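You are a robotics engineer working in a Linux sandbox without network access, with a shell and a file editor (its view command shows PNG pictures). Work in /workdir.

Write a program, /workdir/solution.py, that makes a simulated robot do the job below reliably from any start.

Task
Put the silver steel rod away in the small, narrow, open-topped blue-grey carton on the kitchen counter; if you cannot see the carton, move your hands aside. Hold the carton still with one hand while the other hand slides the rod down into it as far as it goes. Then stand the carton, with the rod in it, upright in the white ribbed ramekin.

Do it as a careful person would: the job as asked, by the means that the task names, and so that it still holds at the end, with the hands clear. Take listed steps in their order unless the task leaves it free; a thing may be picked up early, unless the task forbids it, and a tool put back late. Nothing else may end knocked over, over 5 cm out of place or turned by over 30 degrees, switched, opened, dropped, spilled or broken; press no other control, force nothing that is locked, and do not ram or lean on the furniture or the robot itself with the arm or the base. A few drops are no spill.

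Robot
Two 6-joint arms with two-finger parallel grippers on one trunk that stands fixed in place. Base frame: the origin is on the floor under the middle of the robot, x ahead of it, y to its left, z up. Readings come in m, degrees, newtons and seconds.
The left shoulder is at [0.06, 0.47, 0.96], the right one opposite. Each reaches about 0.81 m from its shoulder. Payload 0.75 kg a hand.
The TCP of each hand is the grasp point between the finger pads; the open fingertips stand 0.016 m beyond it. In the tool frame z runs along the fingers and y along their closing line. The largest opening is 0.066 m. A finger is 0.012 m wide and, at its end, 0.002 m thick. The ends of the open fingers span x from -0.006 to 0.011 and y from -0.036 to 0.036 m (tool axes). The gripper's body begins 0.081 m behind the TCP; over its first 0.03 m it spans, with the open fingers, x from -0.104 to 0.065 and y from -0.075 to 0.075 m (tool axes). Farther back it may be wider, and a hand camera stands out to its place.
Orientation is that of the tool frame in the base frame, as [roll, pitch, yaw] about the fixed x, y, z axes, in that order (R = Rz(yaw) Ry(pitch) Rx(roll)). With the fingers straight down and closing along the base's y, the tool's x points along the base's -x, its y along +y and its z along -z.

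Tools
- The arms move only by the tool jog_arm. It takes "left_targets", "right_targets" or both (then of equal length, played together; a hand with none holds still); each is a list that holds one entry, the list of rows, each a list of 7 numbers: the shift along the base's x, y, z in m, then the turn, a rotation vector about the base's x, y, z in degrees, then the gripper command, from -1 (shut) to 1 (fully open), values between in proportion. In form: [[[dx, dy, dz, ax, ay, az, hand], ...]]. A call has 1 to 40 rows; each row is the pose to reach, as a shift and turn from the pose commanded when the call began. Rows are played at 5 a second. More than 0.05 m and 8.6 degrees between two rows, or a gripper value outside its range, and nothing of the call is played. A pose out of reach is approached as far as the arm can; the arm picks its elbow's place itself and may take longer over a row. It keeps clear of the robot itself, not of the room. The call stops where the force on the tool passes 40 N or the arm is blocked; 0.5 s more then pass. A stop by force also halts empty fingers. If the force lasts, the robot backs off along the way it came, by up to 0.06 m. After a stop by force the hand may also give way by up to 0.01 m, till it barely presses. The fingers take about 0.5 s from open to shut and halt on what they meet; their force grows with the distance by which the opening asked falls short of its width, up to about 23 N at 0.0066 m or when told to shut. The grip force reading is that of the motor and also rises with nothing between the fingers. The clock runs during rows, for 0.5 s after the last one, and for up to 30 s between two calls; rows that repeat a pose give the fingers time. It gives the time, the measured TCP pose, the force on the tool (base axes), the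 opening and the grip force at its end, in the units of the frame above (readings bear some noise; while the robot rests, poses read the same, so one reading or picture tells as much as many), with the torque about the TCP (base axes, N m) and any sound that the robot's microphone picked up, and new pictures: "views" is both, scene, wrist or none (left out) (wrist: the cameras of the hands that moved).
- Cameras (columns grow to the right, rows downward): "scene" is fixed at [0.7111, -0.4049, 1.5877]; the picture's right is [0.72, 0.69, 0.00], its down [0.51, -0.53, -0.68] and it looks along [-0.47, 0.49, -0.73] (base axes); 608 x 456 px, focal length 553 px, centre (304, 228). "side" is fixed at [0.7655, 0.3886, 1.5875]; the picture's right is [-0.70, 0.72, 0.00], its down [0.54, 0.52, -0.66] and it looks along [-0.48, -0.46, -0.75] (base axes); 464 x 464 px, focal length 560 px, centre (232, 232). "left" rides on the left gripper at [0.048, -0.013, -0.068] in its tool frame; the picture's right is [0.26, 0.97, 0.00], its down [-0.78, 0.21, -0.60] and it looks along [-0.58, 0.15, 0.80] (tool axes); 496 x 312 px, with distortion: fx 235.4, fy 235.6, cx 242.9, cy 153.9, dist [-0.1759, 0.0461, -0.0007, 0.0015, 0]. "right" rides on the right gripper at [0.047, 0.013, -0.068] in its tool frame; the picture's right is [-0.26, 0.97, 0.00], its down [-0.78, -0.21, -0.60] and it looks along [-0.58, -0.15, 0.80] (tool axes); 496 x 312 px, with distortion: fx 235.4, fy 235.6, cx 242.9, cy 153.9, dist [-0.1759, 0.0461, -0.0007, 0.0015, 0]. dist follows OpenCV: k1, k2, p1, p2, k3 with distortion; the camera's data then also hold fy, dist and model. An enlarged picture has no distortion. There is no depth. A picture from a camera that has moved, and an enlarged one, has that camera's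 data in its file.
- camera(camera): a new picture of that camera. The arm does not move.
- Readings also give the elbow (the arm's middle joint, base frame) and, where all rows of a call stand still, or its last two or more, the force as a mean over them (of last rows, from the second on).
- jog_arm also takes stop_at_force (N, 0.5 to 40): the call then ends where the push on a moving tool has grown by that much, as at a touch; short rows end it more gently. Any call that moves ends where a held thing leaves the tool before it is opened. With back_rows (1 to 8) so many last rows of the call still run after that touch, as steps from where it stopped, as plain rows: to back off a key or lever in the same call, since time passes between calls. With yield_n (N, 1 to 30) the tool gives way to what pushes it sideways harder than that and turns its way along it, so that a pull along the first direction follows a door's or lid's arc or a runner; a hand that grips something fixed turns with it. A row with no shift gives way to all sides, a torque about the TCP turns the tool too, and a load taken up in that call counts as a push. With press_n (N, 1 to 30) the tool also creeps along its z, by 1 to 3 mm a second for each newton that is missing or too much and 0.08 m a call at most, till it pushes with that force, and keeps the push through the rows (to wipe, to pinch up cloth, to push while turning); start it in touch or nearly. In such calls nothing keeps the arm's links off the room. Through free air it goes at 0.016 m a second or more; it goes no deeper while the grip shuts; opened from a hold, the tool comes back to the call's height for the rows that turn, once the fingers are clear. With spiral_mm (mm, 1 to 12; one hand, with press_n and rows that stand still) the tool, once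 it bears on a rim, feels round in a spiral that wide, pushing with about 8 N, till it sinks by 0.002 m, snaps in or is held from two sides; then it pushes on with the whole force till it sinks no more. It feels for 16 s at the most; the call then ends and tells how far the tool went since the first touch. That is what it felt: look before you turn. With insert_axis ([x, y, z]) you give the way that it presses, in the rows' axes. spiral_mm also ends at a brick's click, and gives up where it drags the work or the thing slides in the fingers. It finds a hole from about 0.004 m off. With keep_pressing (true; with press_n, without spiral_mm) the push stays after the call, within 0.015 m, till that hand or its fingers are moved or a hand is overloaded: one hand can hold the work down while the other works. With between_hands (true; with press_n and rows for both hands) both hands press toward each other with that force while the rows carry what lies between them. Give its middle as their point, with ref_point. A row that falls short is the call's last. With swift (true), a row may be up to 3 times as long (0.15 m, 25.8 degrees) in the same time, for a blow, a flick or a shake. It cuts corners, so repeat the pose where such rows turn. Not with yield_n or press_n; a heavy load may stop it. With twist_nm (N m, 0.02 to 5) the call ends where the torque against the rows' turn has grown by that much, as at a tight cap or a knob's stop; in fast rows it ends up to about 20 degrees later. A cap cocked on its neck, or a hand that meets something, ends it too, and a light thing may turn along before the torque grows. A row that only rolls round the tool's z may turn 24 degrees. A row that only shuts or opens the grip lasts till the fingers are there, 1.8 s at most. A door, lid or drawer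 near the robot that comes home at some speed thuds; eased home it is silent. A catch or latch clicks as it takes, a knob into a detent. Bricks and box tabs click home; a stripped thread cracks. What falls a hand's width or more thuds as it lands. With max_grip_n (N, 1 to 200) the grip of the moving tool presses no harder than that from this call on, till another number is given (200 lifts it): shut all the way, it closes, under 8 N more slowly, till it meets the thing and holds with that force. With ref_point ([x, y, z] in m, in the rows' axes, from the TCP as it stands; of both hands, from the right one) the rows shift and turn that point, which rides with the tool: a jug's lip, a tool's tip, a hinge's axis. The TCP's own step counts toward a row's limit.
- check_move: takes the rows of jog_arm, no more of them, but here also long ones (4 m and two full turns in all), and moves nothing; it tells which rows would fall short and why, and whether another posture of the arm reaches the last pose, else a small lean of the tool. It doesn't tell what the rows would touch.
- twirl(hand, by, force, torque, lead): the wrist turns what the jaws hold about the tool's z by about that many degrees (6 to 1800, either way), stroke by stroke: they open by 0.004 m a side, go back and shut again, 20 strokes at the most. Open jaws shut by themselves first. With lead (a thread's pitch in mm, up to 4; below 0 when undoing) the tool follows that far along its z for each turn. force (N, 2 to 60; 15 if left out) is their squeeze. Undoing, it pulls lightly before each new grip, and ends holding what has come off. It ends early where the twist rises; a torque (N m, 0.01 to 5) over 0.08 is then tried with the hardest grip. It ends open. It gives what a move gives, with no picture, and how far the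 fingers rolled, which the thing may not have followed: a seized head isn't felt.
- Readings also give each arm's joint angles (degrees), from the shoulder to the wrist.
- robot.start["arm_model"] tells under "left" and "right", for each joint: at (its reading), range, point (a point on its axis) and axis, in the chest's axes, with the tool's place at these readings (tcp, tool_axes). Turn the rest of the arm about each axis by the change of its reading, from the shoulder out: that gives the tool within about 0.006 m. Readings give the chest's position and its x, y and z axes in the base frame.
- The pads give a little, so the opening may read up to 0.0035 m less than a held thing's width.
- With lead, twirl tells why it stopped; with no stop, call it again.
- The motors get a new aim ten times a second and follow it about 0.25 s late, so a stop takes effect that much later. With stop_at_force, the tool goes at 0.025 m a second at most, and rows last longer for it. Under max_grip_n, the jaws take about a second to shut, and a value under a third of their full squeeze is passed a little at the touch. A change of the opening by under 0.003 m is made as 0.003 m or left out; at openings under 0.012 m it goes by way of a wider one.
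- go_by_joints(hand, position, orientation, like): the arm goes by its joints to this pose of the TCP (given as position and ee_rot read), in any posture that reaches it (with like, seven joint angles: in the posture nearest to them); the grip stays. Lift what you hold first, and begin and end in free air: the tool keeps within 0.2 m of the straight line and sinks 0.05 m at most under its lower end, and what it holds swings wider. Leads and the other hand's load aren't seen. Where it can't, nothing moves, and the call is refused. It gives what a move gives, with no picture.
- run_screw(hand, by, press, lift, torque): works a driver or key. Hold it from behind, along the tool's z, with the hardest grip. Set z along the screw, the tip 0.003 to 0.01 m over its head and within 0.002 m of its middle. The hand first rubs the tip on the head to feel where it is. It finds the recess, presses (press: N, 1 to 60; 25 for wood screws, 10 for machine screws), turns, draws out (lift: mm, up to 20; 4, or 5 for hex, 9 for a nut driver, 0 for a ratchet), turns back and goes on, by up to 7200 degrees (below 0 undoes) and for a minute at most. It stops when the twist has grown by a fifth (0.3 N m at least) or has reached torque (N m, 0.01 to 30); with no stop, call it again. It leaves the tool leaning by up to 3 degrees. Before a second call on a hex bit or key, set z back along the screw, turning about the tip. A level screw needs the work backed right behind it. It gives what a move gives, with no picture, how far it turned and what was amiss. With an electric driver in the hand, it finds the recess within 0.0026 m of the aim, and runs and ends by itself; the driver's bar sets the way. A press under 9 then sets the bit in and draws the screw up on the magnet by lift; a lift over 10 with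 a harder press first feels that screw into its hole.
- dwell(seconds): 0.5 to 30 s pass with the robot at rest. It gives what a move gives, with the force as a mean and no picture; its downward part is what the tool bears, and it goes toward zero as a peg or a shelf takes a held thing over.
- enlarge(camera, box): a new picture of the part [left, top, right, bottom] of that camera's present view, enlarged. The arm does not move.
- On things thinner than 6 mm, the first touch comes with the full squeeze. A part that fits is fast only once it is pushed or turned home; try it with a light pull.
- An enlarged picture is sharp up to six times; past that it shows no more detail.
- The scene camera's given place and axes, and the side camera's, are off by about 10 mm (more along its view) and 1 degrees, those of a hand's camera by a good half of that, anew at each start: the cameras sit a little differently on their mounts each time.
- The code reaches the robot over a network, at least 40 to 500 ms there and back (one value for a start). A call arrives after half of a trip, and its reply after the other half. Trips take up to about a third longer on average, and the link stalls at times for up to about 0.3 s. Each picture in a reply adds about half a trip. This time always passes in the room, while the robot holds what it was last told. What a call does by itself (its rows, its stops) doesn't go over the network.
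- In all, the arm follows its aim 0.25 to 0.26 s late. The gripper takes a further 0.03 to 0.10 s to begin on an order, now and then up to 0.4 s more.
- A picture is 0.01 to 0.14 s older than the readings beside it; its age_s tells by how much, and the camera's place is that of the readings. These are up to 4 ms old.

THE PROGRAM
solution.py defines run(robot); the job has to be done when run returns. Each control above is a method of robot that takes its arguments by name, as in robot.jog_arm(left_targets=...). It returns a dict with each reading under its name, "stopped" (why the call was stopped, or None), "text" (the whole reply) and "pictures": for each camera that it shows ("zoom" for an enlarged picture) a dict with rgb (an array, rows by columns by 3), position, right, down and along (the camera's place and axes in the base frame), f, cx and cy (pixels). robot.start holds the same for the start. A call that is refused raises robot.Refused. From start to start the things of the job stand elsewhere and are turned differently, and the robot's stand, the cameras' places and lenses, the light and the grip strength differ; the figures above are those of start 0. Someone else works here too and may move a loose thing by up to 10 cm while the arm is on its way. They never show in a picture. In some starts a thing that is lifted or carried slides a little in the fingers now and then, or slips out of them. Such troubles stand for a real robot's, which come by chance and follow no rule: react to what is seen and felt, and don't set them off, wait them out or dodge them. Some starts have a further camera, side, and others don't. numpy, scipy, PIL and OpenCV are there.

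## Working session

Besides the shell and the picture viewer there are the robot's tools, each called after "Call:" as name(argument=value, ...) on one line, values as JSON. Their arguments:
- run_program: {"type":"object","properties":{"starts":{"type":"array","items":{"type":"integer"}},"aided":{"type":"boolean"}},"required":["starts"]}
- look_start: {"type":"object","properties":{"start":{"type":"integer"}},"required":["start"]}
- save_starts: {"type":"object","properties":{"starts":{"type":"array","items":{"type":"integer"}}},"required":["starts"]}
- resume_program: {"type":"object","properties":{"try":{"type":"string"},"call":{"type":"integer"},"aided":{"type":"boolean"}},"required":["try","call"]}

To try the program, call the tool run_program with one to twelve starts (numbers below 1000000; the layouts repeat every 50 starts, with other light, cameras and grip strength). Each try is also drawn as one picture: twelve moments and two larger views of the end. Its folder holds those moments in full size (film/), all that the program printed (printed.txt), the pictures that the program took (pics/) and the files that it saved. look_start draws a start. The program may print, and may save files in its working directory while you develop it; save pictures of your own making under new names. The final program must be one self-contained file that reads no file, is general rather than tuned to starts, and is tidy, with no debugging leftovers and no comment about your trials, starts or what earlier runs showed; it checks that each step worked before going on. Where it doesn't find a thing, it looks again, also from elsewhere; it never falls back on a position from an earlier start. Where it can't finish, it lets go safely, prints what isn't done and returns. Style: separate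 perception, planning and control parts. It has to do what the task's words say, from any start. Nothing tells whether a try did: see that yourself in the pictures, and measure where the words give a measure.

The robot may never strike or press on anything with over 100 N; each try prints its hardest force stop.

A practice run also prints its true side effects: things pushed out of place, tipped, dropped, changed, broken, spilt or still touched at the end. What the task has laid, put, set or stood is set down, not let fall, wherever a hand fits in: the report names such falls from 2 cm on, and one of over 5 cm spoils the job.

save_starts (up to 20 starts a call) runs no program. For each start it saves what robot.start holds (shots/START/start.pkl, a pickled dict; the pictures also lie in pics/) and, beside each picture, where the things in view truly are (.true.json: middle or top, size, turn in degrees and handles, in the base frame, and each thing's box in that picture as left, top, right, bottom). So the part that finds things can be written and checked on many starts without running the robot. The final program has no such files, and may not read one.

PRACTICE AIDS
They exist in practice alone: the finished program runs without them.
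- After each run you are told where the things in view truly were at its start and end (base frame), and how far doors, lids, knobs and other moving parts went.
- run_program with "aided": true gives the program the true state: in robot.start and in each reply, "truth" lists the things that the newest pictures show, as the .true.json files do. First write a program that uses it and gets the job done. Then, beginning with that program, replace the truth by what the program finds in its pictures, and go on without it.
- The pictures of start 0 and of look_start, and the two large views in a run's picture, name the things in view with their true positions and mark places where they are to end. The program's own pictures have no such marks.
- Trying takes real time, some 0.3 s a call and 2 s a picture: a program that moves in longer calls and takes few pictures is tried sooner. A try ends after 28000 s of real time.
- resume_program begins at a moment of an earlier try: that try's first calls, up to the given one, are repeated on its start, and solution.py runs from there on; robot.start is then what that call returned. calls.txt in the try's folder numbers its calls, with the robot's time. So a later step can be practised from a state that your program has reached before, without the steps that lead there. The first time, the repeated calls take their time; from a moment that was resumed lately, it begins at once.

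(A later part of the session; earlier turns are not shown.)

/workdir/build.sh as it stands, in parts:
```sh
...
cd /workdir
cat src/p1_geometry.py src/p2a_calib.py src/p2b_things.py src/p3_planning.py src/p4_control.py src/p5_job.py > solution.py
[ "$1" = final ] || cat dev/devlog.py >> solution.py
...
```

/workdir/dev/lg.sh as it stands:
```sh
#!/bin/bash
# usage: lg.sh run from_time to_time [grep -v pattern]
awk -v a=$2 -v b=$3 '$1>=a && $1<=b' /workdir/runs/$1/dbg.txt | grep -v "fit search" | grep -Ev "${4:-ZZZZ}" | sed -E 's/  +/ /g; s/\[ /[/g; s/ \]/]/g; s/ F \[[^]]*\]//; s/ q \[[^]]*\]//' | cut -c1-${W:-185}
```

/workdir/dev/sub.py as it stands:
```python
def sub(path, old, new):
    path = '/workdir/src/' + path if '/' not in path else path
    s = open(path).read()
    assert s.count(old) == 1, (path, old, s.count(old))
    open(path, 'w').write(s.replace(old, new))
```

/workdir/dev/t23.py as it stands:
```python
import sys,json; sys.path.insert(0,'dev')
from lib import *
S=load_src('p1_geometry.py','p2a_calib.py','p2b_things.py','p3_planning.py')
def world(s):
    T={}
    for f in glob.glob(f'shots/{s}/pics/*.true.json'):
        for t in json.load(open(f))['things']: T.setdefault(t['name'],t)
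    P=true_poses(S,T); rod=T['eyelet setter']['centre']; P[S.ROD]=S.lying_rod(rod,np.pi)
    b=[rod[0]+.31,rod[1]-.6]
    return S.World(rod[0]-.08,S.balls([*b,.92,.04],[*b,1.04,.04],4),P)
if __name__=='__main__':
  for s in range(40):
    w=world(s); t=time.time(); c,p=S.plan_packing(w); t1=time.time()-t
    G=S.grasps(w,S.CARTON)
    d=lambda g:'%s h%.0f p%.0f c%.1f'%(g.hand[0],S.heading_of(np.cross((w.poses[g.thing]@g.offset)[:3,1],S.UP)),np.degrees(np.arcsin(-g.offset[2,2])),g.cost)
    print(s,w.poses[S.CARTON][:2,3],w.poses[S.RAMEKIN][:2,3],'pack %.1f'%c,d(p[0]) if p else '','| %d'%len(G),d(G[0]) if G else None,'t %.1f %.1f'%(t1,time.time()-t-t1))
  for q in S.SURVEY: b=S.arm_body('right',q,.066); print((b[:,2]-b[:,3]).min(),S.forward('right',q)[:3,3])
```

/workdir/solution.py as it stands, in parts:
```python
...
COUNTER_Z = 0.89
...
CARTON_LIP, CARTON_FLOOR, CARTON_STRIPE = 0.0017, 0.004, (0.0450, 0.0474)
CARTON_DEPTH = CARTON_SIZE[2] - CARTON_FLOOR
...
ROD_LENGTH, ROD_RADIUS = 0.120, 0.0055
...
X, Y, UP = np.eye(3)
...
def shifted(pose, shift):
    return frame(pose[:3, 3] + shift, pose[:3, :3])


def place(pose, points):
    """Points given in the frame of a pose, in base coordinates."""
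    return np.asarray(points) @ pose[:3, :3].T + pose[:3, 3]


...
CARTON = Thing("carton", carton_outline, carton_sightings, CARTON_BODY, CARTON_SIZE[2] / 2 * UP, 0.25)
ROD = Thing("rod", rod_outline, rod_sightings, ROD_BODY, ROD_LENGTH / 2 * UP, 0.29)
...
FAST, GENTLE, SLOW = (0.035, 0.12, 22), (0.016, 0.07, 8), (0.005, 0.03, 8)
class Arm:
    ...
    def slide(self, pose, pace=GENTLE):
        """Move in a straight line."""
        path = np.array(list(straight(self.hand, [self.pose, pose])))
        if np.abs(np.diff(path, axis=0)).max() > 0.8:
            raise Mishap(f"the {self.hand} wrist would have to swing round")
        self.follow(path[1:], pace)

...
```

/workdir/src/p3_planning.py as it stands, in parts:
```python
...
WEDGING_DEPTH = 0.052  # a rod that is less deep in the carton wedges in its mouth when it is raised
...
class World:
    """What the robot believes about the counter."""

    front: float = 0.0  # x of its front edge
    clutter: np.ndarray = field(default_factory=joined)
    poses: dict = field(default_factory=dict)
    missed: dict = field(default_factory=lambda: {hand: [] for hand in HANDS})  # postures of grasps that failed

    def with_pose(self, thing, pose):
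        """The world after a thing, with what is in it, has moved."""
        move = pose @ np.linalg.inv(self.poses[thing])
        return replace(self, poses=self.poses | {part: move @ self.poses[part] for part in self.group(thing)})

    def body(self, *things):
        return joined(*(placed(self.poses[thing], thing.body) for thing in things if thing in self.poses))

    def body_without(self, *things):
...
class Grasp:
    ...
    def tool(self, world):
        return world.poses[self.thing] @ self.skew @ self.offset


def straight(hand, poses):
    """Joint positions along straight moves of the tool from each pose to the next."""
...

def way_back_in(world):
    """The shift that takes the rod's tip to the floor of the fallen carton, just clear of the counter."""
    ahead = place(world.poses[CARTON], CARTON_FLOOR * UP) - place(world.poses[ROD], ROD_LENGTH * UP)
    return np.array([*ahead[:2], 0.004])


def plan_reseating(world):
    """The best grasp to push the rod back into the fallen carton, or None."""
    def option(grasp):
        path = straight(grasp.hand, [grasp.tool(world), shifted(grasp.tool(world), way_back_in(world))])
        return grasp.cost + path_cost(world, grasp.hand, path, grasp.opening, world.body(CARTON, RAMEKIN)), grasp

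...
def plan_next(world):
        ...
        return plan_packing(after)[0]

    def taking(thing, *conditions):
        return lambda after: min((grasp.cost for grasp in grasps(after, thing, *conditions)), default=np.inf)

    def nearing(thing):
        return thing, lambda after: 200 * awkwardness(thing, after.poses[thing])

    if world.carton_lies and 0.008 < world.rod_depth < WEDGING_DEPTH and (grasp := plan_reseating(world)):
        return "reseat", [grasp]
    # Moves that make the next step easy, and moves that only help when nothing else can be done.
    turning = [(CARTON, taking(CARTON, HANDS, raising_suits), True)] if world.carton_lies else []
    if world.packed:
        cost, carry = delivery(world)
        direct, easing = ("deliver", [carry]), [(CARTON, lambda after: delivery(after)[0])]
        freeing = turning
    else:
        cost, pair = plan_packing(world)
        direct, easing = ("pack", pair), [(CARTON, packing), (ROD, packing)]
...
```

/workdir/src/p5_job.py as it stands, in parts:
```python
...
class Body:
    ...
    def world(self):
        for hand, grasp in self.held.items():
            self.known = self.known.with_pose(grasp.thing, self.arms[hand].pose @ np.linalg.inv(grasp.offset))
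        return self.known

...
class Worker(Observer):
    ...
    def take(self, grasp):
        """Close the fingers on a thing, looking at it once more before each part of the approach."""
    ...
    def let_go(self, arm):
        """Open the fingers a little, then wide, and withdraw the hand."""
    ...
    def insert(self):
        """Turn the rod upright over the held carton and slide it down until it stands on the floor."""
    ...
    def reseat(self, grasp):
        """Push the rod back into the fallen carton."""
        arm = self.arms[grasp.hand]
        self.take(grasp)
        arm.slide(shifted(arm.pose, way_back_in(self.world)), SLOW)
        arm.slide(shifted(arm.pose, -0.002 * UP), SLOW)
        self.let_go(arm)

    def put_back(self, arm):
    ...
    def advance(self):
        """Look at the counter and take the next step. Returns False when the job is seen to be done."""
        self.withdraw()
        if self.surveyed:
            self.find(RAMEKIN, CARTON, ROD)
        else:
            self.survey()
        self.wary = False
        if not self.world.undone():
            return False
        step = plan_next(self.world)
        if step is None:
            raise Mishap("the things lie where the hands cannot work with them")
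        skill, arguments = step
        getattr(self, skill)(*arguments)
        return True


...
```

View /workdir/runs/021_start63/film.png

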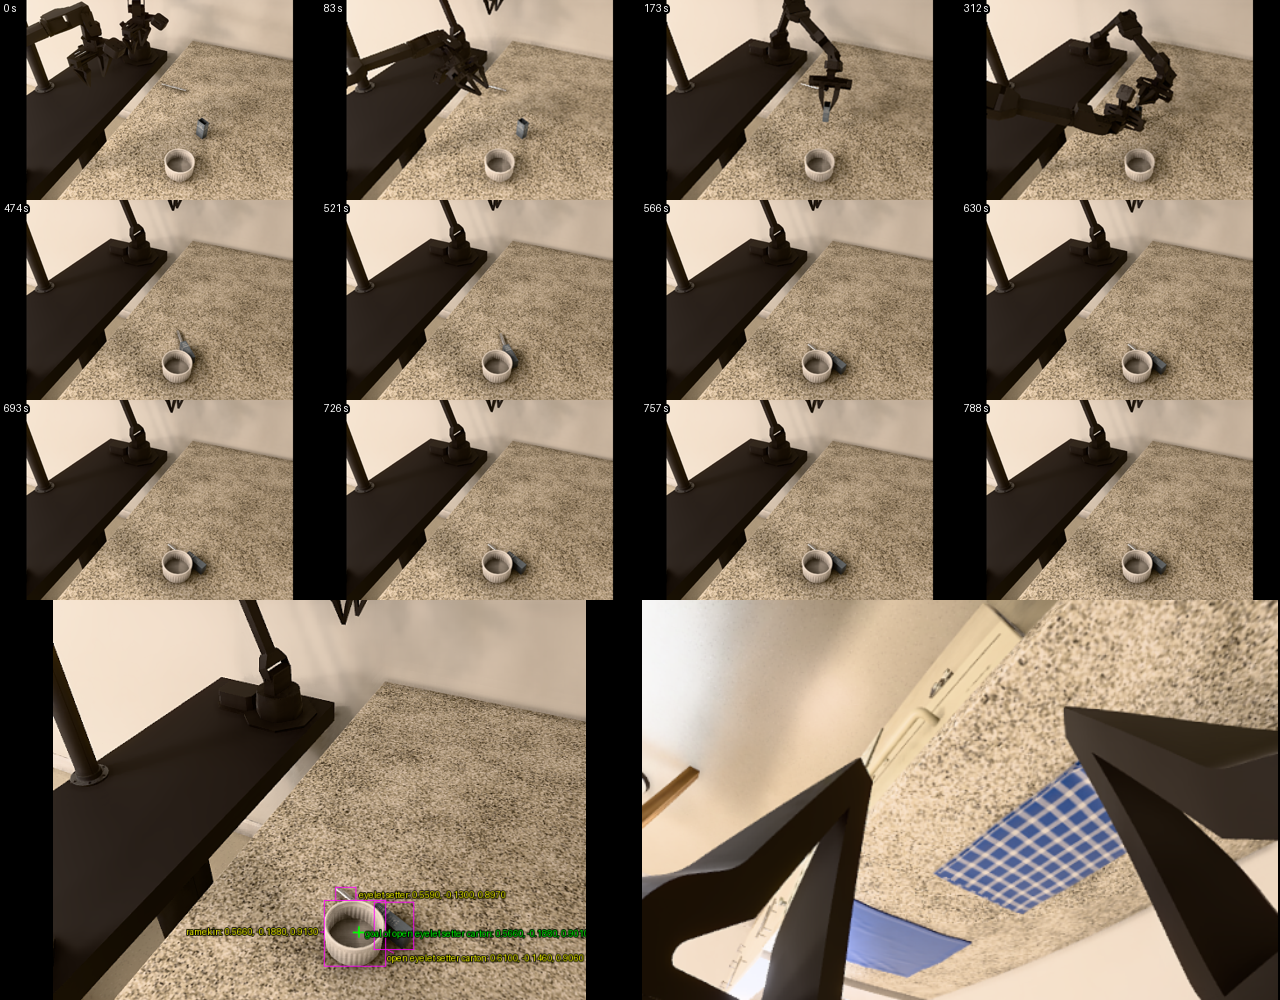

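```bash
cd /workdir; W=200 dev/lg.sh 021_start63 355 565 "  #|ramekin \[" | grep -E "fit|>" | grep -v "let_go\|withdraw" | head -70
```

```text
 358.1 > find #174 ramekin carton rod
 358.1 > glance #177 
 383.7 fit examine carton [79, 78, 80] q 0.16 seen 2.39 m 0.14 mid [0.5429 -0.1072 0.925] z [0. 0. 1.] yaw 92 d [-4.4 26. 0.] [0. 0. 9.5] TRUE [-0. -16. 19.] 140.0 90
 383.7 fit examine carton [79, 78, 80] q 0.49 seen 2.30 m 0.43 mid [0.5391 -0.0884 0.906] z [-0.138 0.99 0.] yaw 98 d [-3.8 18.8 0.] [0. 0. 7.9] TRUE [-4. 3. 0.] 140.0 90
 383.7 fit rod_in_carton rod [82] q 0.58 seen 0.98 m 0.45 mid [0.5301 -0.0436 0.8955] z [0.119 -0.993 0.] yaw -83 d [-2.1 -4.5 0.] [-0. 0. -1.1] TRUE [-4. 2. -2.] -174.0 89
 383.7 > reseat #188 left rod p-45 w11 c5.4
 383.7 > take #188 left rod p-45 w11 c5.4
 396.3 fit shift_of rod [83, 84] q 0.48 seen 1.05 m 0.37 mid [0.5307 -0.0436 0.8955] z [0.128 -0.992 0.] yaw -83 d [0.6 -0. 0.] [0. 0. 0.5] TRUE [-3. 2. -2.] -174.0 89
 396.3 fit shift_of rod [83, 84] q 0.36 seen 1.04 m 0.28 mid [0.5308 -0.0438 0.8955] z [-0.17 0.986 -0.] yaw -80 d [0.2 -0.2 0.] [0. 0. 2.4] TRUE [-3. 2. -2.] -174.0 89
 401.1 fit shift_of rod [85, 86] q 0.49 seen 1.05 m 0.38 mid [0.5309 -0.0436 0.8955] z [0.134 -0.991 0.] yaw -82 d [0.3 0. 0.] [0. 0. 0.4] TRUE [-3. 2. -2.] -174.0 89
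 401.1 fit shift_of rod [85, 86] q 0.37 seen 1.04 m 0.29 mid [0.532 -0.044 0.8955] z [-0.186 0.982 -0.] yaw -79 d [1.1 -0.4 0.] [0. -0. 3.] TRUE [-2. 2. -2.] -174.0 89
 406.1 > close #198 left 
 407.7 fit take rod [87, 88] q 0.21 seen 1.32 m 0.17 mid [0.5435 -0.0422 0.8955] z [0.559 -0.829 -0.] yaw -160 d [0. -3.8 0.] [0. -0. -2.6] TRUE [-10. 1. -2.] -142.0 89
 428.2 > find #209 ramekin carton rod
 428.2 fit examine carton [92] q 0.10 seen 0.95 m 0.08 mid [0.5255 -0.0754 0.906] z [-0.247 0.969 0.] yaw 104 d [-13.5 13.1 0.] [-0. 0. 6.4] TRUE [-31. 41. 0.] 58.0 90
 428.2 fit examine carton [92] q 0.24 seen 0.72 m 0.17 mid [0.5222 -0.1143 0.901] z [0.574 0.819 0.] yaw 145 d [-3.4 -39. 0.] [-0. 0. 10.] TRUE [-35. 2. -5.] 58.0 90
 428.2 fit examine carton [93] q 0.57 seen 0.64 m 0.39 mid [0.5539 -0.1145 0.906] z [-0.791 0.611 0.] yaw 142 d [-0.8 0.6 0.] [0. 0. 0.4] TRUE [-3. 2. 0.] 58.0 90
 428.2 fit examine carton [93] q 0.58 seen 0.64 m 0.39 mid [0.5539 -0.1145 0.906] z [-0.791 0.612 0.] yaw 142 d [0. -0.1 0.] [-0. 0. -37.7] TRUE [-3. 1. 0.] 58.0 90
 428.2 fit examine carton [94] q 0.13 seen 0.85 m 0.09 mid [0.5918 -0.1799 0.925] z [0. 0. 1.] yaw 124 d [-4.2 5.9 0.] [0. 0. 15.5] TRUE [35. -64. 19.] 58.0 90
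 428.2 fit examine carton [94] q 0.16 seen 0.75 m 0.11 mid [0.5922 -0.1959 0.925] z [0. 0. 1.] yaw 61 d [0.4 -16. 0.] [0. 0. -28.6] TRUE [35. -80. 19.] 58.0 90
 428.2 fit examine carton [95] q 0.15 seen 0.52 m 0.10 mid [0.3327 -0.4128 0.906] z [-0.012 1. 0.] yaw 91 d [1.1 0.3 0.] [-0. 0. 2.] TRUE [-224. -297. 0.] 58.0 90
 428.2 fit examine carton [95] q 0.24 seen 0.33 m 0.13 mid [0.331 -0.4162 0.901] z [0.015 -1. 0.] yaw 1 d [-1.7 -3.4 0.] [0. 0. 45.9] TRUE [-226. -300. -5.] 58.0 90
 428.2 fit rod_in_carton rod [97] q 0.55 seen 1.00 m 0.43 mid [0.5157 -0.0727 0.8955] z [0.648 -0.762 0.] yaw -50 d [1.2 11.3 0.] [-0. -0. -3.3] TRUE [-2. 2. -2.] -141.0 89
 428.2 > reseat #218 left rod p-45 w11 c1.6
 428.2 > take #218 left rod p-45 w11 c1.6
 444.7 fit shift_of rod [98, 99] q 0.57 seen 1.19 m 0.46 mid [0.5145 -0.0723 0.8955] z [0.635 -0.773 0.] yaw -51 d [-1.2 0.4 0.] [0. 0. -1.] TRUE [-3. 3. -2.] -141.0 89
 444.7 fit shift_of rod [98, 99] q 0.38 seen 1.24 m 0.31 mid [0.5124 -0.07 0.8955] z [-0.609 0.793 -0.] yaw -52 d [-2.1 2.3 0.] [0. 0. -1.9] TRUE [-6. 5. -2.] -141.0 89
 449.6 fit shift_of rod [100, 101] q 0.56 seen 1.20 m 0.45 mid [0.5145 -0.0723 0.8955] z [0.638 -0.77 0.] yaw -50 d [-0. 0. 0.] [-0. 0. 0.2] TRUE [-4. 3. -2.] -141.0 89
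 449.6 fit shift_of rod [100, 101] q 0.42 seen 1.24 m 0.34 mid [0.5126 -0.0699 0.8955] z [-0.612 0.791 -0.] yaw -52 d [-1.9 2.4 0.] [0. -0. -1.9] TRUE [-5. 5. -2.] -141.0 89
 454.4 > close #228 left 
 455.9 fit take rod [102, 103] q 0.29 seen 0.88 m 0.22 mid [0.5174 -0.0748 0.8955] z [0.638 -0.77 0.] yaw -140 d [3.8 -1.8 0.] [-0. 0. 0.3] TRUE [-2. 0. -2.] -141.0 89
 474.2 > find #238 ramekin carton rod
 474.2 fit examine carton [107] q 0.58 seen 0.65 m 0.40 mid [0.571 -0.1189 0.906] z [-0.717 0.697 0.] yaw 136 d [17.1 -4.4 0.] [0. 0. -6.5] TRUE [-3. 1. 0.] 101.0 90
 474.2 fit examine carton [107] q 0.58 seen 0.65 m 0.40 mid [0.571 -0.1189 0.906] z [-0.717 0.697 0.] yaw 136 d [-0. -0. 0.] [-0. -0. 0.8] TRUE [-3. 1. 0.] 101.0 90
 474.2 fit rod_in_carton rod [109] q 0.60 seen 1.00 m 0.46 mid [0.5414 -0.0839 0.8955] z [0.625 -0.78 0.] yaw -51 d [13.6 -6.9 0.] [0. 0. 1.5] TRUE [-4. 2. -2.] -142.0 89
 474.2 > reseat #244 left rod p-45 w11 c1.5
 474.2 > take #244 left rod p-45 w11 c1.5
 484.8 fit shift_of rod [110, 111] q 0.56 seen 1.07 m 0.44 mid [0.5412 -0.084 0.8955] z [0.62 -0.785 0.] yaw -52 d [-0.2 -0.1 0.] [-0. -0. -0.4] TRUE [-4. 2. -2.] -142.0 89
 484.8 fit shift_of rod [110, 111] q 0.38 seen 1.04 m 0.29 mid [0.5425 -0.0853 0.8955] z [-0.591 0.806 -0.] yaw -54 d [1.2 -1.3 0.] [0. 0. -2.] TRUE [-3. 1. -2.] -142.0 89
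 489.6 fit shift_of rod [112, 113] q 0.56 seen 1.07 m 0.44 mid [0.5409 -0.0843 0.8955] z [0.616 -0.788 0.] yaw -52 d [-0.3 -0.3 0.] [0. -0. -0.3] TRUE [-4. 2. -2.] -142.0 89
 489.6 fit shift_of rod [112, 113] q 0.36 seen 1.09 m 0.28 mid [0.5406 -0.0832 0.8955] z [-0.592 0.806 -0.] yaw -54 d [-0.2 1.1 0.] [0. 0. -1.7] TRUE [-4. 3. -2.] -142.0 89
 498.1 > close #256 left 
 499.5 fit take rod [114, 115] q 0.30 seen 0.84 m 0.22 mid [0.5416 -0.0826 0.8955] z [0.609 -0.793 -0.] yaw 38 d [0.6 1.7 0.] [0. 0. -0.] TRUE [-4. 3. -2.] -144.0 89
 517.8 > find #266 ramekin carton rod
 517.8 fit examine carton [119] q 0.57 seen 0.61 m 0.38 mid [0.5841 -0.1281 0.906] z [-0.716 0.698 0.] yaw 136 d [13.1 -9.2 0.] [-0. 0. -0.1] TRUE [-3. 1. 0.] 85.0 90
 517.8 fit examine carton [119] q 0.57 seen 0.61 m 0.38 mid [0.584 -0.1281 0.906] z [-0.715 0.699 0.] yaw 136 d [-0. -0. 0.] [-0. 0. -44.3] TRUE [-3. 1. 0.] 85.0 90
 517.8 fit rod_in_carton rod [121] q 0.53 seen 1.00 m 0.41 mid [0.555 -0.0915 0.8955] z [0.614 -0.789 0.] yaw -52 d [-8.3 16.4 0.] [0. 0. 0.8] TRUE [-3. 4. -2.] -143.0 89
 517.8 > reseat #272 right rod p-45 w11 c6.1
 517.8 > take #272 right rod p-45 w11 c6.1
 529.7 fit shift_of rod [122, 123] q 0.51 seen 0.82 m 0.38 mid [0.5539 -0.0915 0.8955] z [0.608 -0.794 0.] yaw -53 d [-1. -0.1 0.] [0. 0. -0.5] TRUE [-4. 3. -2.] -143.0 89
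 529.7 fit shift_of rod [122, 123] q 0.40 seen 0.82 m 0.29 mid [0.5535 -0.09 0.8955] z [-0.579 0.815 -0.] yaw -55 d [-0.5 1.5 0.] [0. 0. -2.] TRUE [-5. 5. -2.] -143.0 89
 534.5 fit shift_of rod [124, 125] q 0.47 seen 1.09 m 0.37 mid [0.5541 -0.0912 0.8955] z [0.622 -0.783 0.] yaw -52 d [0.1 0.3 0.] [0. 0. 1.] TRUE [-4. 4. -2.] -143.0 89
 534.5 fit shift_of rod [124, 125] q 0.32 seen 1.06 m 0.25 mid [0.5563 -0.0919 0.8955] z [-0.591 0.807 -0.] yaw -54 d [2.2 -0.7 0.] [0. 0. -2.2] TRUE [-2. 3. -2.] -143.0 89
 539.6 > close #282 right 
 541.0 fit take rod [126, 127] q 0.21 seen 1.51 m 0.18 mid [0.5631 -0.0809 0.8955] z [0.918 -0.396 0.] yaw 52 d [1. -0.5 0.] [-0. -0. -0.5] TRUE [-8. 1. -1.] -111.0 89
 563.1 > find #293 ramekin carton rod
 563.1 fit examine carton [131] q 0.49 seen 0.57 m 0.32 mid [0.6061 -0.1438 0.906] z [-0.933 0.361 0.] yaw 159 d [22.1 -15.8 0.] [-0. -0. 23.2] TRUE [-4. 2. 0.] 72.0 90
 563.1 fit examine carton [131] q 0.49 seen 0.57 m 0.32 mid [0.6061 -0.1438 0.906] z [-0.932 0.362 0.] yaw 159 d [-0. 0. 0.] [0. -0. -66.2] TRUE [-4. 2. 0.] 72.0 90
 563.1 fit rod_in_carton rod [133] q 0.48 seen 0.76 m 0.35 mid [0.5561 -0.1266 0.8955] z [0.944 -0.331 0.] yaw -19 d [-3.6 -0.7 0.] [-0. 0. 10.4] TRUE [-3. 3. -2.] -112.0 89
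 563.1 > find #299 ramekin carton rod
 563.1 > glance #302 
```

```bash
cd /workdir; for s in 66 67 64; do echo == $s; W=150 dev/lg.sh 021_start$s 0 2000 "fit |  #|let_go|withdraw|close|feel_down|rss|> find|> take" | head -60; done
```

```text
== 66
 5.8 > tour #2 
 97.6 > move #46 left carton p25 w22 c0.0 
 150.4 > carry #59 left 
 182.1 > pack #83 right carton p25 w22 c0.0 left rod p-0 w11 c0.0
 228.6 > insert #111 
 237.2 STOPPED time_s: 237.2 | left_position: [0.4184, 0.1567, 0.9316] | left_ee_rot: [-164.9, -4.5, 160.7] | left_ft_force: [7.0, -5.3, 3.1] | left_f
 237.2 PRINT Trouble: the left arm was stopped: stopped in row 12 (left hand): the held thing left the tool; the commanded pose is now the measured on
 248.1 > put_back #120 right
 261.3 > glance #128 
 285.4 > pack #144 right carton p25 w22 c0.0 left rod p-0 w11 c0.0
 336.8 PRINT Trouble: the rod is not where it was seen before.
 346.3 > put_back #171 right
 359.3 > glance #179 
 383.5 > move #195 right carton p45 w22 c0.0 
 423.6 > carry #210 right 
 452.8 > move #234 left rod p30 w11 c1.0 
 487.9 > carry #248 left 
 522.8 > move #272 left carton p25 w22 c0.0 
 555.6 > carry #286 left 
 582.3 > pack #309 right carton p25 w22 c0.0 left rod p-0 w11 c0.0
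 628.0 > insert #337 
 649.9 > line_up #350 
 690.4 > carry #374 right ramekin
 705.9 PRINT Trouble: FORCED DROP 0.022 short of the goal.
 719.9 > glance #394 
 743.3 PRINT The rod is in the carton, and the carton stands in the ramekin.
== 67
 9.2 > tour #2 
 102.7 > move #46 left carton p25 w22 c0.0 
 159.8 > carry #59 left 
 189.5 > pack #82 right carton p25 w22 c2.2 left rod p-0 w11 c0.0
 249.1 > insert #110 
 272.0 > line_up #123 
 317.6 > carry #148 right ramekin
 337.9 PRINT Trouble: FORCED DROP 0.034 short of the goal.
 351.2 > glance #169 
 375.3 > move #185 right carton p45 w22 c2.8 
 424.5 > carry #200 right 
 483.5 > move #237 right rod p45 w11 c7.3 
 524.1 > carry #251 right 
 583.3 > move #287 right carton p35 w22 c0.0 
 624.3 > carry #302 right 
 654.2 > pack #326 right carton p25 w22 c0.0 left rod p-0 w11 c0.0
 702.1 > insert #354 
 731.4 > line_up #369 
 768.9 > line_up #391 
 811.6 > carry #415 right ramekin
 856.6 PRINT The rod is in the carton, and the carton stands in the ramekin.
== 64
 9.3 > tour #2 
 102.6 > move #46 left carton p25 w22 c0.0 
 156.0 > carry #59 left 
 188.5 > pack #81 right carton p25 w22 c0.0 left rod p-0 w11 c0.0
 242.2 > insert #109 
 244.8 STOPPED time_s: 244.8 | left_position: [0.4717, 0.248, 0.9372] | left_ee_rot: [-178.1, 1.3, -175.8] | left_ft_force: [8.7, -4.7, 3.4] | left_ft
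 244.8 PRINT Trouble: the left arm was stopped: stopped in row 6 (left hand): the held thing left the tool; the commanded pose is now the measured one
 255.7 > put_back #115 right
 273.7 > glance #124 
 299.1 > pack #135 right carton p25 w22 c0.0 left rod p-0 w11 c0.0
 360.2 > insert #166 
 381.0 > line_up #179 
 424.5 > carry #204 right ramekin
 437.4 PRINT Trouble: FORCED DROP 0.034 short of the goal.
 450.6 > glance #223 
 476.2 > reseat #234 right rod p-15 w11 c0.5
 530.0 > reseat #265 right rod p-15 w11 c0.5
 594.0 > deliver #298 right carton p45 w22 c0.3
 646.7 > carry #316 right ramekin
 698.8 PRINT The rod is in the carton, and the carton stands in the ramekin.
```

```bash
cd /workdir; cat > /tmp/e1.py <<'EOF'
import sys; sys.path.insert(0,'dev')
from sub import sub
sub('p3_planning.py', '''def way_back_in(world):
    """The shift that takes the rod's tip to the floor of the fallen carton, just clear of the counter."""
    ahead = place(world.poses[CARTON], CARTON_FLOOR * UP) - place(world.poses[ROD], ROD_LENGTH * UP)
    return np.array([*ahead[:2], 0.004])
''', '''def way_back_in(world, grasp):
    """Shifts from a grasp that lift the rod to the fallen carton's axis, push it home and lay it down."""
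    carton, along = world.poses[CARTON], (world.poses[ROD] @ grasp.skew)[:3, 2]
    lift = (carton[2, 3] - COUNTER_Z - ROD_RADIUS - 0.001) * UP
    push = (world.rod_depth - CARTON_DEPTH) * np.sign(along @ carton[:3, 2]) * along
    return [lift, lift + push, 0.002 * UP + push]
''')
sub('p3_planning.py', '''        path = straight(grasp.hand, [grasp.tool(world), shifted(grasp.tool(world), way_back_in(world))])
''', '''        path = straight(grasp.hand, [shifted(grasp.tool(world), shift) for shift in way_back_in(world, grasp)])
''')
sub('p3_planning.py', '''    if world.carton_lies and 0.008 < world.rod_depth < WEDGING_DEPTH and (grasp := plan_reseating(world)):
        return "reseat", [grasp]
''', '''    slid_out = world.carton_lies and 0.008 < world.rod_depth < WEDGING_DEPTH
    if slid_out and world.steps[-2:].count("reseat") < 2 and (grasp := plan_reseating(world)):
        return "reseat", [grasp]
''')
sub('p3_planning.py', '''  # postures of grasps that failed
''', '''  # postures of grasps that failed
    steps: list = field(default_factory=list)  # the skills used so far
''')
sub('p5_job.py', '''        arm = self.arms[grasp.hand]
        self.take(grasp)
        arm.slide(shifted(arm.pose, way_back_in(self.world)), SLOW)
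        arm.slide(shifted(arm.pose, -0.002 * UP), SLOW)
        self.let_go(arm)
''', '''        arm, shifts = self.arms[grasp.hand], way_back_in(self.world, grasp)
        self.take(grasp)
        for pose in [shifted(arm.pose, shift) for shift in shifts]:
            arm.slide(pose, SLOW)
        self.let_go(arm)
''')
sub('p5_job.py', '''        skill, arguments = step
''', '''        skill, arguments = step
        self.world.steps.append(skill)
''')
EOF
python /tmp/e1.py; ./build.sh; tail -5 solution.py; grep -n "ATTEMPTS" solution.py; cd dev; timeout 500 python t56.py slid 0 6
```

```text
1875 solution.py
    try: _run(robot)
    finally:
        _LOG['errors'] = _RIG[0].calibration.errors if _RIG else None
        _LOG['truth'] = robot.start.get('truth')
        _pk.dump(_LOG, open('log.pkl', 'wb')); dbg('cpu', _tm.process_time() - t, 'calls', _N[0], 'pictures', len(_LOG['views']), _rss())
1429:ATTEMPTS = 20
1775:    for _ in range(ATTEMPTS):Traceback (most recent call last):
  File "/workdir/dev/t56.py", line 3, in <module>
    from t45 import *
  File "/workdir/dev/t45.py", line 5, in <module>
    P=pickle.load(open('dev/packing.pkl','rb')); TH={t.name:t for t in (S.CARTON,S.ROD,S.RAMEKIN)}
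                  ~~~~^^^^^^^^^^^^^^^^^^^^^^^^
FileNotFoundError: [Errno 2] No such file or directory: 'dev/packing.pkl'
```

```bash
cd /workdir; timeout 550 python dev/t56.py slid 0 8
```

```text
Traceback (most recent call last):
  File "/workdir/dev/t56.py", line 19, in <module>
    v=case2(sys.argv[1],n); t33.chain(v,'%d tilt %.0f h%.0f depth %.0f gap %.0f'%(n,S.tilt_of(v.poses[S.CARTON]),S.heading_of(v.poses[S.CARTON][:3,2]),1000*v.rod_depth,1000*S.gap(v.body(S.CARTON),v.body(S.RAMEKIN))))
                            ~~~~~~~~~^^^^^^^^^^^^^^^^^^^^^^^^^^^^^^^^^^^^^^^^^^^^^^^^^^^^^^^^^^^^^^^^^^^^^^^^^^^^^^^^^^^^^^^^^^^^^^^^^^^^^^^^^^^^^^^^^^^^^^^^^^^^^^^^^^^^^^^^^^^^^^^^^^^^^^^^^^^^^^^^^^^^^^^^^^^^^^^^^^^
  File "/workdir/dev/t33.py", line 12, in chain
    txt='reseat '+d(w,r[1][0]); w=w.with_pose(S.ROD,S.shifted(w.poses[S.ROD],S.way_back_in(w)*[1,1,0]))
                                                                             ~~~~~~~~~~~~~^^^
TypeError: way_back_in() missing 1 required positional argument: 'grasp'
```

Call:
run_program(starts=[70,71,72,73,74,75,76,77])

```text
start 70: the program ran to its end; ended at 1274 s after 596 calls; force stops 0; side effects: none; picture: runs/022_start70/film.png
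truly, at the start (base frame, m): eyelet setter middle [0.39, 0.2, 0.895], turned -90.0 degrees; open eyelet setter carton middle [0.469, -0.035, 0.925], turned 27.0 degrees; eyelet setters carton top [0.469, -0.035, 0.894], turned 27.0 degrees; ramekin middle [0.512, -0.124, 0.913], turned 77.0 degrees
truly, at the end (base frame, m): eyelet setter middle [0.505, -0.126, 0.961], turned 55.0 degrees; open eyelet setter carton middle [0.511, -0.123, 0.933], turned 13.0 degrees; eyelet setters carton top [0.511, -0.123, 0.902], turned 13.0 degrees; ramekin middle [0.512, -0.124, 0.913], turned 77.0 degrees; tea towel middle [0.568, -0.75, 0.893], its own corners [[0.454, -0.917, 0.891], [0.459, -0.915, 0.893], [0.458, -0.909, 0.894], [0.458, -0.904, 0.896]], 27% lying open
172 s: Trouble: the rod is not where it was seen before.
296 s: Trouble: the rod cannot be brought over the carton.
458 s: Trouble: the left arm was stopped: stopped in row 13 (left hand): the held thing left the tool; the commanded pose is now the measured one.
562 s: Trouble: the left arm was stopped: stopped in row 7 (left hand): the held thing left the tool; the commanded pose is now the measured one.
646 s: Trouble: the left arm was stopped: stopped in row 5 (left hand): the held thing left the tool; the commanded pose is now the measured one.
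825 s: Trouble: the rod cannot be brought over the carton.
992 s: Trouble: the rod cannot be brought over the carton.
1270 s: The rod is in the carton, and the carton stands in the ramekin.

start 71: the program ran to its end; ended at 530 s after 234 calls; force stops 0; side effects: none; picture: runs/022_start71/film.png
truly, at the start (base frame, m): eyelet setter middle [0.39, 0.2, 0.895], turned -90.0 degrees; open eyelet setter carton middle [0.413, 0.145, 0.925], turned -147.0 degrees; eyelet setters carton top [0.413, 0.145, 0.894], turned -147.0 degrees; ramekin middle [0.527, -0.262, 0.913], turned -11.0 degrees
truly, at the end (base frame, m): eyelet setter middle [0.521, -0.267, 0.962], turned 34.0 degrees; open eyelet setter carton middle [0.528, -0.263, 0.933], turned -132.0 degrees; eyelet setters carton top [0.528, -0.263, 0.902], turned -132.0 degrees; ramekin middle [0.527, -0.262, 0.913], turned -11.0 degrees; tea towel middle [0.568, -0.75, 0.893], its own corners [[0.454, -0.917, 0.891], [0.459, -0.915, 0.893], [0.458, -0.909, 0.894], [0.458, -0.904, 0.896]], 27% lying open
272 s: Trouble: the rod is not where it was seen before.
525 s: The rod is in the carton, and the carton stands in the ramekin.

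start 72: the program ran to its end; ended at 459 s after 233 calls; force stops 0; side effects: none; picture: runs/022_start72/film.png
truly, at the start (base frame, m): eyelet setter middle [0.34, 0.25, 0.895], turned -90.0 degrees; open eyelet setter carton middle [0.493, 0.166, 0.925], turned -175.0 degrees; eyelet setters carton top [0.493, 0.166, 0.894], turned -175.0 degrees; ramekin middle [0.414, -0.148, 0.913], turned -72.0 degrees
truly, at the end (base frame, m): eyelet setter middle [0.415, -0.154, 0.962], turned -27.0 degrees; open eyelet setter carton middle [0.415, -0.147, 0.933], turned 96.0 degrees; eyelet setters carton top [0.415, -0.147, 0.902], turned 96.0 degrees; ramekin middle [0.414, -0.148, 0.913], turned -72.0 degrees; tea towel middle [0.518, -0.7, 0.893], its own corners [[0.404, -0.867, 0.891], [0.409, -0.865, 0.893], [0.408, -0.859, 0.894], [0.408, -0.854, 0.896]], 27% lying open
234 s: Trouble: the rod is not where it was seen before.
456 s: The rod is in the carton, and the carton stands in the ramekin.

start 73: the program ran to its end; ended at 343 s after 180 calls; force stops 0; side effects: none; picture: runs/022_start73/film.png
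truly, at the start (base frame, m): eyelet setter middle [0.39, 0.15, 0.895], turned -90.0 degrees; open eyelet setter carton middle [0.532, 0.009, 0.925], turned 11.0 degrees; eyelet setters carton top [0.532, 0.009, 0.894], turned 11.0 degrees; ramekin middle [0.494, -0.162, 0.913], turned -5.0 degrees
truly, at the end (base frame, m): eyelet setter middle [0.497, -0.155, 0.962], turned 175.0 degrees; open eyelet setter carton middle [0.494, -0.162, 0.933], turned 85.0 degrees; eyelet setters carton top [0.494, -0.162, 0.902], turned 85.0 degrees; ramekin middle [0.494, -0.162, 0.913], turned -5.0 degrees
341 s: The rod is in the carton, and the carton stands in the ramekin.

start 74: the program ran to its end; ended at 399 s after 198 calls; force stops 0; side effects: none; picture: runs/022_start74/film.png
truly, at the start (base frame, m): eyelet setter middle [0.39, 0.2, 0.895], turned -90.0 degrees; open eyelet setter carton middle [0.516, 0.032, 0.925], turned -102.0 degrees; eyelet setters carton top [0.516, 0.032, 0.894], turned -102.0 degrees; ramekin middle [0.389, -0.232, 0.913], turned 56.0 degrees
truly, at the end (base frame, m): eyelet setter middle [0.388, -0.226, 0.962], turned -42.0 degrees; open eyelet setter carton middle [0.387, -0.233, 0.933], turned -106.0 degrees; eyelet setters carton top [0.387, -0.233, 0.902], turned -106.0 degrees; ramekin middle [0.389, -0.232, 0.913], turned 56.0 degrees; tea towel middle [0.568, -0.75, 0.893], its own corners [[0.454, -0.917, 0.891], [0.459, -0.915, 0.893], [0.458, -0.908, 0.894], [0.458, -0.904, 0.896]], 27% lying open
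167 s: Trouble: the rod is not where it was seen before.
396 s: The rod is in the carton, and the carton stands in the ramekin.

start 75: the program ran to its end; ended at 348 s after 182 calls; force stops 0; side effects: none; picture: runs/022_start75/film.png
truly, at the start (base frame, m): eyelet setter middle [0.34, 0.15, 0.895], turned -90.0 degrees; open eyelet setter carton middle [0.461, 0.164, 0.925], turned 176.0 degrees; eyelet setters carton top [0.461, 0.164, 0.894], turned 176.0 degrees; ramekin middle [0.533, -0.148, 0.913], turned 124.0 degrees
truly, at the end (base frame, m): eyelet setter middle [0.535, -0.144, 0.962], turned 171.0 degrees; open eyelet setter carton middle [0.532, -0.15, 0.933], turned 83.0 degrees; eyelet setters carton top [0.532, -0.15, 0.902], turned 83.0 degrees; ramekin middle [0.533, -0.148, 0.913], turned 124.0 degrees; tea towel middle [0.518, -0.8, 0.893], its own corners [[0.404, -0.967, 0.891], [0.409, -0.965, 0.893], [0.408, -0.958, 0.894], [0.408, -0.954, 0.896]], 27% lying open
345 s: The rod is in the carton, and the carton stands in the ramekin.

start 76: the program ran to its end; ended at 390 s after 198 calls; force stops 0; side effects: none; picture: runs/022_start76/film.png
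truly, at the start (base frame, m): eyelet setter middle [0.34, 0.2, 0.895], turned -90.0 degrees; open eyelet setter carton middle [0.461, 0.026, 0.925], turned -1.0 degrees; eyelet setters carton top [0.461, 0.026, 0.894], turned -1.0 degrees; ramekin middle [0.306, -0.157, 0.913], turned 163.0 degrees
truly, at the end (base frame, m): eyelet setter middle [0.309, -0.157, 0.962], turned -164.0 degrees; open eyelet setter carton middle [0.302, -0.16, 0.933], turned 1.0 degrees; eyelet setters carton top [0.302, -0.16, 0.902], turned 1.0 degrees; ramekin middle [0.306, -0.157, 0.913], turned 163.0 degrees; tea towel middle [0.518, -0.75, 0.893], its own corners [[0.404, -0.917, 0.891], [0.409, -0.915, 0.893], [0.408, -0.909, 0.894], [0.408, -0.904, 0.896]], 27% lying open
164 s: Trouble: the rod is not where it was seen before.
387 s: The rod is in the carton, and the carton stands in the ramekin.

start 77: the program ran to its end; ended at 900 s after 461 calls; force stops 0; side effects: none; picture: runs/022_start77/film.png
truly, at the start (base frame, m): eyelet setter middle [0.34, 0.2, 0.895], turned -90.0 degrees; open eyelet setter carton middle [0.356, 0.15, 0.925], turned 18.0 degrees; eyelet setters carton top [0.356, 0.15, 0.894], turned 18.0 degrees; ramekin middle [0.55, -0.232, 0.913], turned -175.0 degrees
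truly, at the end (base frame, m): eyelet setter middle [0.551, -0.224, 0.962], turned 156.0 degrees; open eyelet setter carton middle [0.55, -0.231, 0.933], turned 73.0 degrees; eyelet setters carton top [0.55, -0.231, 0.902], turned 73.0 degrees; ramekin middle [0.55, -0.232, 0.913], turned -175.0 degrees; tea towel middle [0.518, -0.75, 0.893], its own corners [[0.404, -0.917, 0.891], [0.409, -0.915, 0.893], [0.408, -0.908, 0.894], [0.408, -0.904, 0.896]], 27% lying open
240 s: Trouble: the rod is not where it was seen before.
335 s: Trouble: the rod is not where it was seen before.
425 s: Trouble: the rod is not where it was seen before.
515 s: Trouble: the rod is not where it was seen before.
603 s: Trouble: the rod is not where it was seen before.
692 s: Trouble: the rod is not where it was seen before.
898 s: The rod is in the carton, and the carton stands in the ramekin.
```

```bash
cd /workdir; sed -i 's/S.way_back_in(w)\*\[1,1,0\]/S.way_back_in(w,r[1][0])[-1]*[1,1,0]/' dev/t33.py; W=200 dev/lg.sh 022_start77 180 440 "  #|let_go|withdraw|close|feel_down|rss|ramekin \[|carton \[" | head -70
```

```text
 193.2 > find #82 ramekin carton rod
 193.2 fit examine rod [41] q 0.59 seen 1.00 m 0.45 mid [0.3349 0.2027 0.8955] z [-1. -0.018 0.] yaw -179 d [0.1 0.1 0.] [0. 0. -0.]
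 193.2 fit examine rod [41] q 0.47 seen 1.00 m 0.36 mid [0.3345 0.2029 0.8955] z [1. -0.021 -0.] yaw 179 d [-0.4 0.2 0.] [-0. -0. -2.2]
 193.2 > pack #88 right carton p25 w22 c0.0 left rod p-0 w11 c0.0
 193.2 > take #88 right carton p25 w22 c0.0
 229.6 > take #106 left rod p-0 w11 c0.0
 234.9 fit shift_of rod [48, 49] q 0.55 seen 1.00 m 0.43 mid [0.3293 0.2023 0.8955] z [-1. -0.011 0.] yaw -179 d [-5.6 -0.4 0.] [0. -0. -0.4]
 234.9 fit shift_of rod [48, 49] q 0.44 seen 1.02 m 0.34 mid [0.3336 0.2025 0.8955] z [0.998 0.06 -0.] yaw -177 d [4.3 0.2 0.] [0. -0. 2.8]
 239.7 fit shift_of rod [50, 51] q 0.50 seen 0.70 m 0.35 mid [0.3052 0.204 0.8955] z [-0.999 0.035 0.] yaw 178 d [-24. 1.8 0.] [-0. -0. -2.6]
 239.7 fit shift_of rod [50, 51] q 0.44 seen 0.56 m 0.29 mid [0.2886 0.2025 0.8955] z [0.999 -0.034 -0.] yaw 178 d [-16.7 -1.5 0.] [0. -0. 0.]
 239.7 PRINT Trouble: the rod is not where it was seen before.
 248.6 > put_back #117 right
 261.8 > find #122 ramekin carton rod
 261.8 > glance #125 
 287.0 fit examine rod [59] q 0.42 seen 0.98 m 0.32 mid [0.3169 0.2023 0.8955] z [-1. -0.024 0.] yaw -179 d [11.6 -1.7 0.] [0. -0. 3.4]
 287.0 fit examine rod [59] q 0.46 seen 0.88 m 0.34 mid [0.3286 0.2016 0.8955] z [1. 0.013 -0.] yaw -179 d [11.8 -0.7 0.] [-0. 0. -0.6]
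 287.0 fit examine rod [60] q 0.59 seen 1.00 m 0.45 mid [0.3349 0.2026 0.8955] z [-1. -0.021 0.] yaw -179 d [-1.2 0.5 0.] [0. 0. -0.6]
 287.0 fit examine rod [60] q 0.47 seen 1.00 m 0.36 mid [0.3348 0.2029 0.8955] z [1. -0.02 -0.] yaw 179 d [-0.1 0.2 0.] [0. 0. -2.4]
 287.0 fit examine rod [61] q 0.20 seen 1.00 m 0.15 mid [0.6371 -0.3718 0.8955] z [-0.065 -0.998 0.] yaw -94 d [-0.1 0.1 0.] [-0. -0. -0.5]
 287.0 fit examine rod [61] q 0.19 seen 1.00 m 0.15 mid [0.6374 -0.3648 0.8955] z [-0.059 0.998 -0.] yaw -87 d [0.4 6.9 0.] [-0. 0. 7.1]
 287.0 fit examine rod [62] q 0.11 seen 1.00 m 0.09 mid [0.2952 -0.0052 0.8955] z [0.264 -0.964 0.] yaw -75 d [-1.3 10.9 0.] [-0. -0. -3.2]
 287.0 fit examine rod [62] q 0.13 seen 1.00 m 0.10 mid [0.2941 -0.0103 0.8955] z [-0.174 0.985 -0.] yaw -80 d [-1.1 -5.1 0.] [0. -0. -5.3]
 287.0 fit examine rod [63] q 0.23 seen 1.00 m 0.18 mid [0.65 -0.4349 0.8955] z [-0.329 0.944 0.] yaw 109 d [2.5 -6.5 0.] [0. -0. 2.1]
 287.0 fit examine rod [63] q 0.27 seen 1.00 m 0.21 mid [0.6511 -0.439 0.8955] z [0.302 -0.953 -0.] yaw 108 d [1.1 -4.1 0.] [0. -0. -1.6]
 287.0 > pack #140 right carton p25 w22 c0.0 left rod p-0 w11 c0.0
 287.0 > take #140 right carton p25 w22 c0.0
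 324.6 > take #155 left rod p-0 w11 c0.0
 329.9 fit shift_of rod [70, 71] q 0.61 seen 1.11 m 0.48 mid [0.3347 0.2025 0.8955] z [-1. -0.013 0.] yaw -179 d [-0.1 -0.2 0.] [0. 0. -0.5]
 329.9 fit shift_of rod [70, 71] q 0.45 seen 1.04 m 0.35 mid [0.3338 0.2026 0.8955] z [0.998 0.065 -0.] yaw -176 d [-0.9 0.1 0.] [-0. 0. 3.]
 334.9 fit shift_of rod [72, 73] q 0.48 seen 0.72 m 0.34 mid [0.3169 0.2012 0.8955] z [-1. -0.022 0.] yaw -179 d [-17.8 -1.3 0.] [-0. 0. 0.6]
 334.9 fit shift_of rod [72, 73] q 0.39 seen 0.61 m 0.26 mid [0.2974 0.2022 0.8955] z [1. -0.02 -0.] yaw 179 d [-19.5 1. 0.] [-0. 0. -2.4]
 334.9 PRINT Trouble: the rod is not where it was seen before.
 343.9 > put_back #166 right
 357.0 > find #171 ramekin carton rod
 357.0 > glance #174 
 381.7 fit examine rod [81] q 0.59 seen 0.95 m 0.45 mid [0.3348 0.2026 0.8955] z [-1. -0.019 0.] yaw -179 d [17.9 1.4 0.] [0. 0. -0.2]
 381.7 fit examine rod [81] q 0.48 seen 0.95 m 0.37 mid [0.3349 0.2029 0.8955] z [1. -0.018 -0.] yaw 179 d [0.1 0.3 0.] [0. -0. -2.1]
 381.7 > pack #185 right carton p25 w22 c0.0 left rod p-0 w11 c0.0
 381.7 > take #185 right carton p25 w22 c0.0
 415.2 > take #200 left rod p-0 w11 c0.0
 420.5 fit shift_of rod [88, 89] q 0.59 seen 1.16 m 0.47 mid [0.3346 0.2024 0.8955] z [-1. -0.011 0.] yaw -179 d [-0.3 -0.2 0.] [0. -0. -0.4]
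 420.5 fit shift_of rod [88, 89] q 0.41 seen 1.16 m 0.33 mid [0.3342 0.204 0.8955] z [1. 0.02 -0.] yaw -179 d [-0.4 1.6 0.] [-0. 0. 0.5]
 425.3 fit shift_of rod [90, 91] q 0.48 seen 0.68 m 0.33 mid [0.3153 0.2009 0.8955] z [-0.999 -0.037 0.] yaw -178 d [-19.3 -1.6 0.] [0. -0. 1.4]
 425.3 fit shift_of rod [90, 91] q 0.42 seen 0.54 m 0.27 mid [0.2912 0.2019 0.8955] z [1. -0.016 -0.] yaw 179 d [-24.1 1.1 0.] [-0. -0. -3.]
 425.3 PRINT Trouble: the rod is not where it was seen before.
 434.4 > put_back #211 right
```

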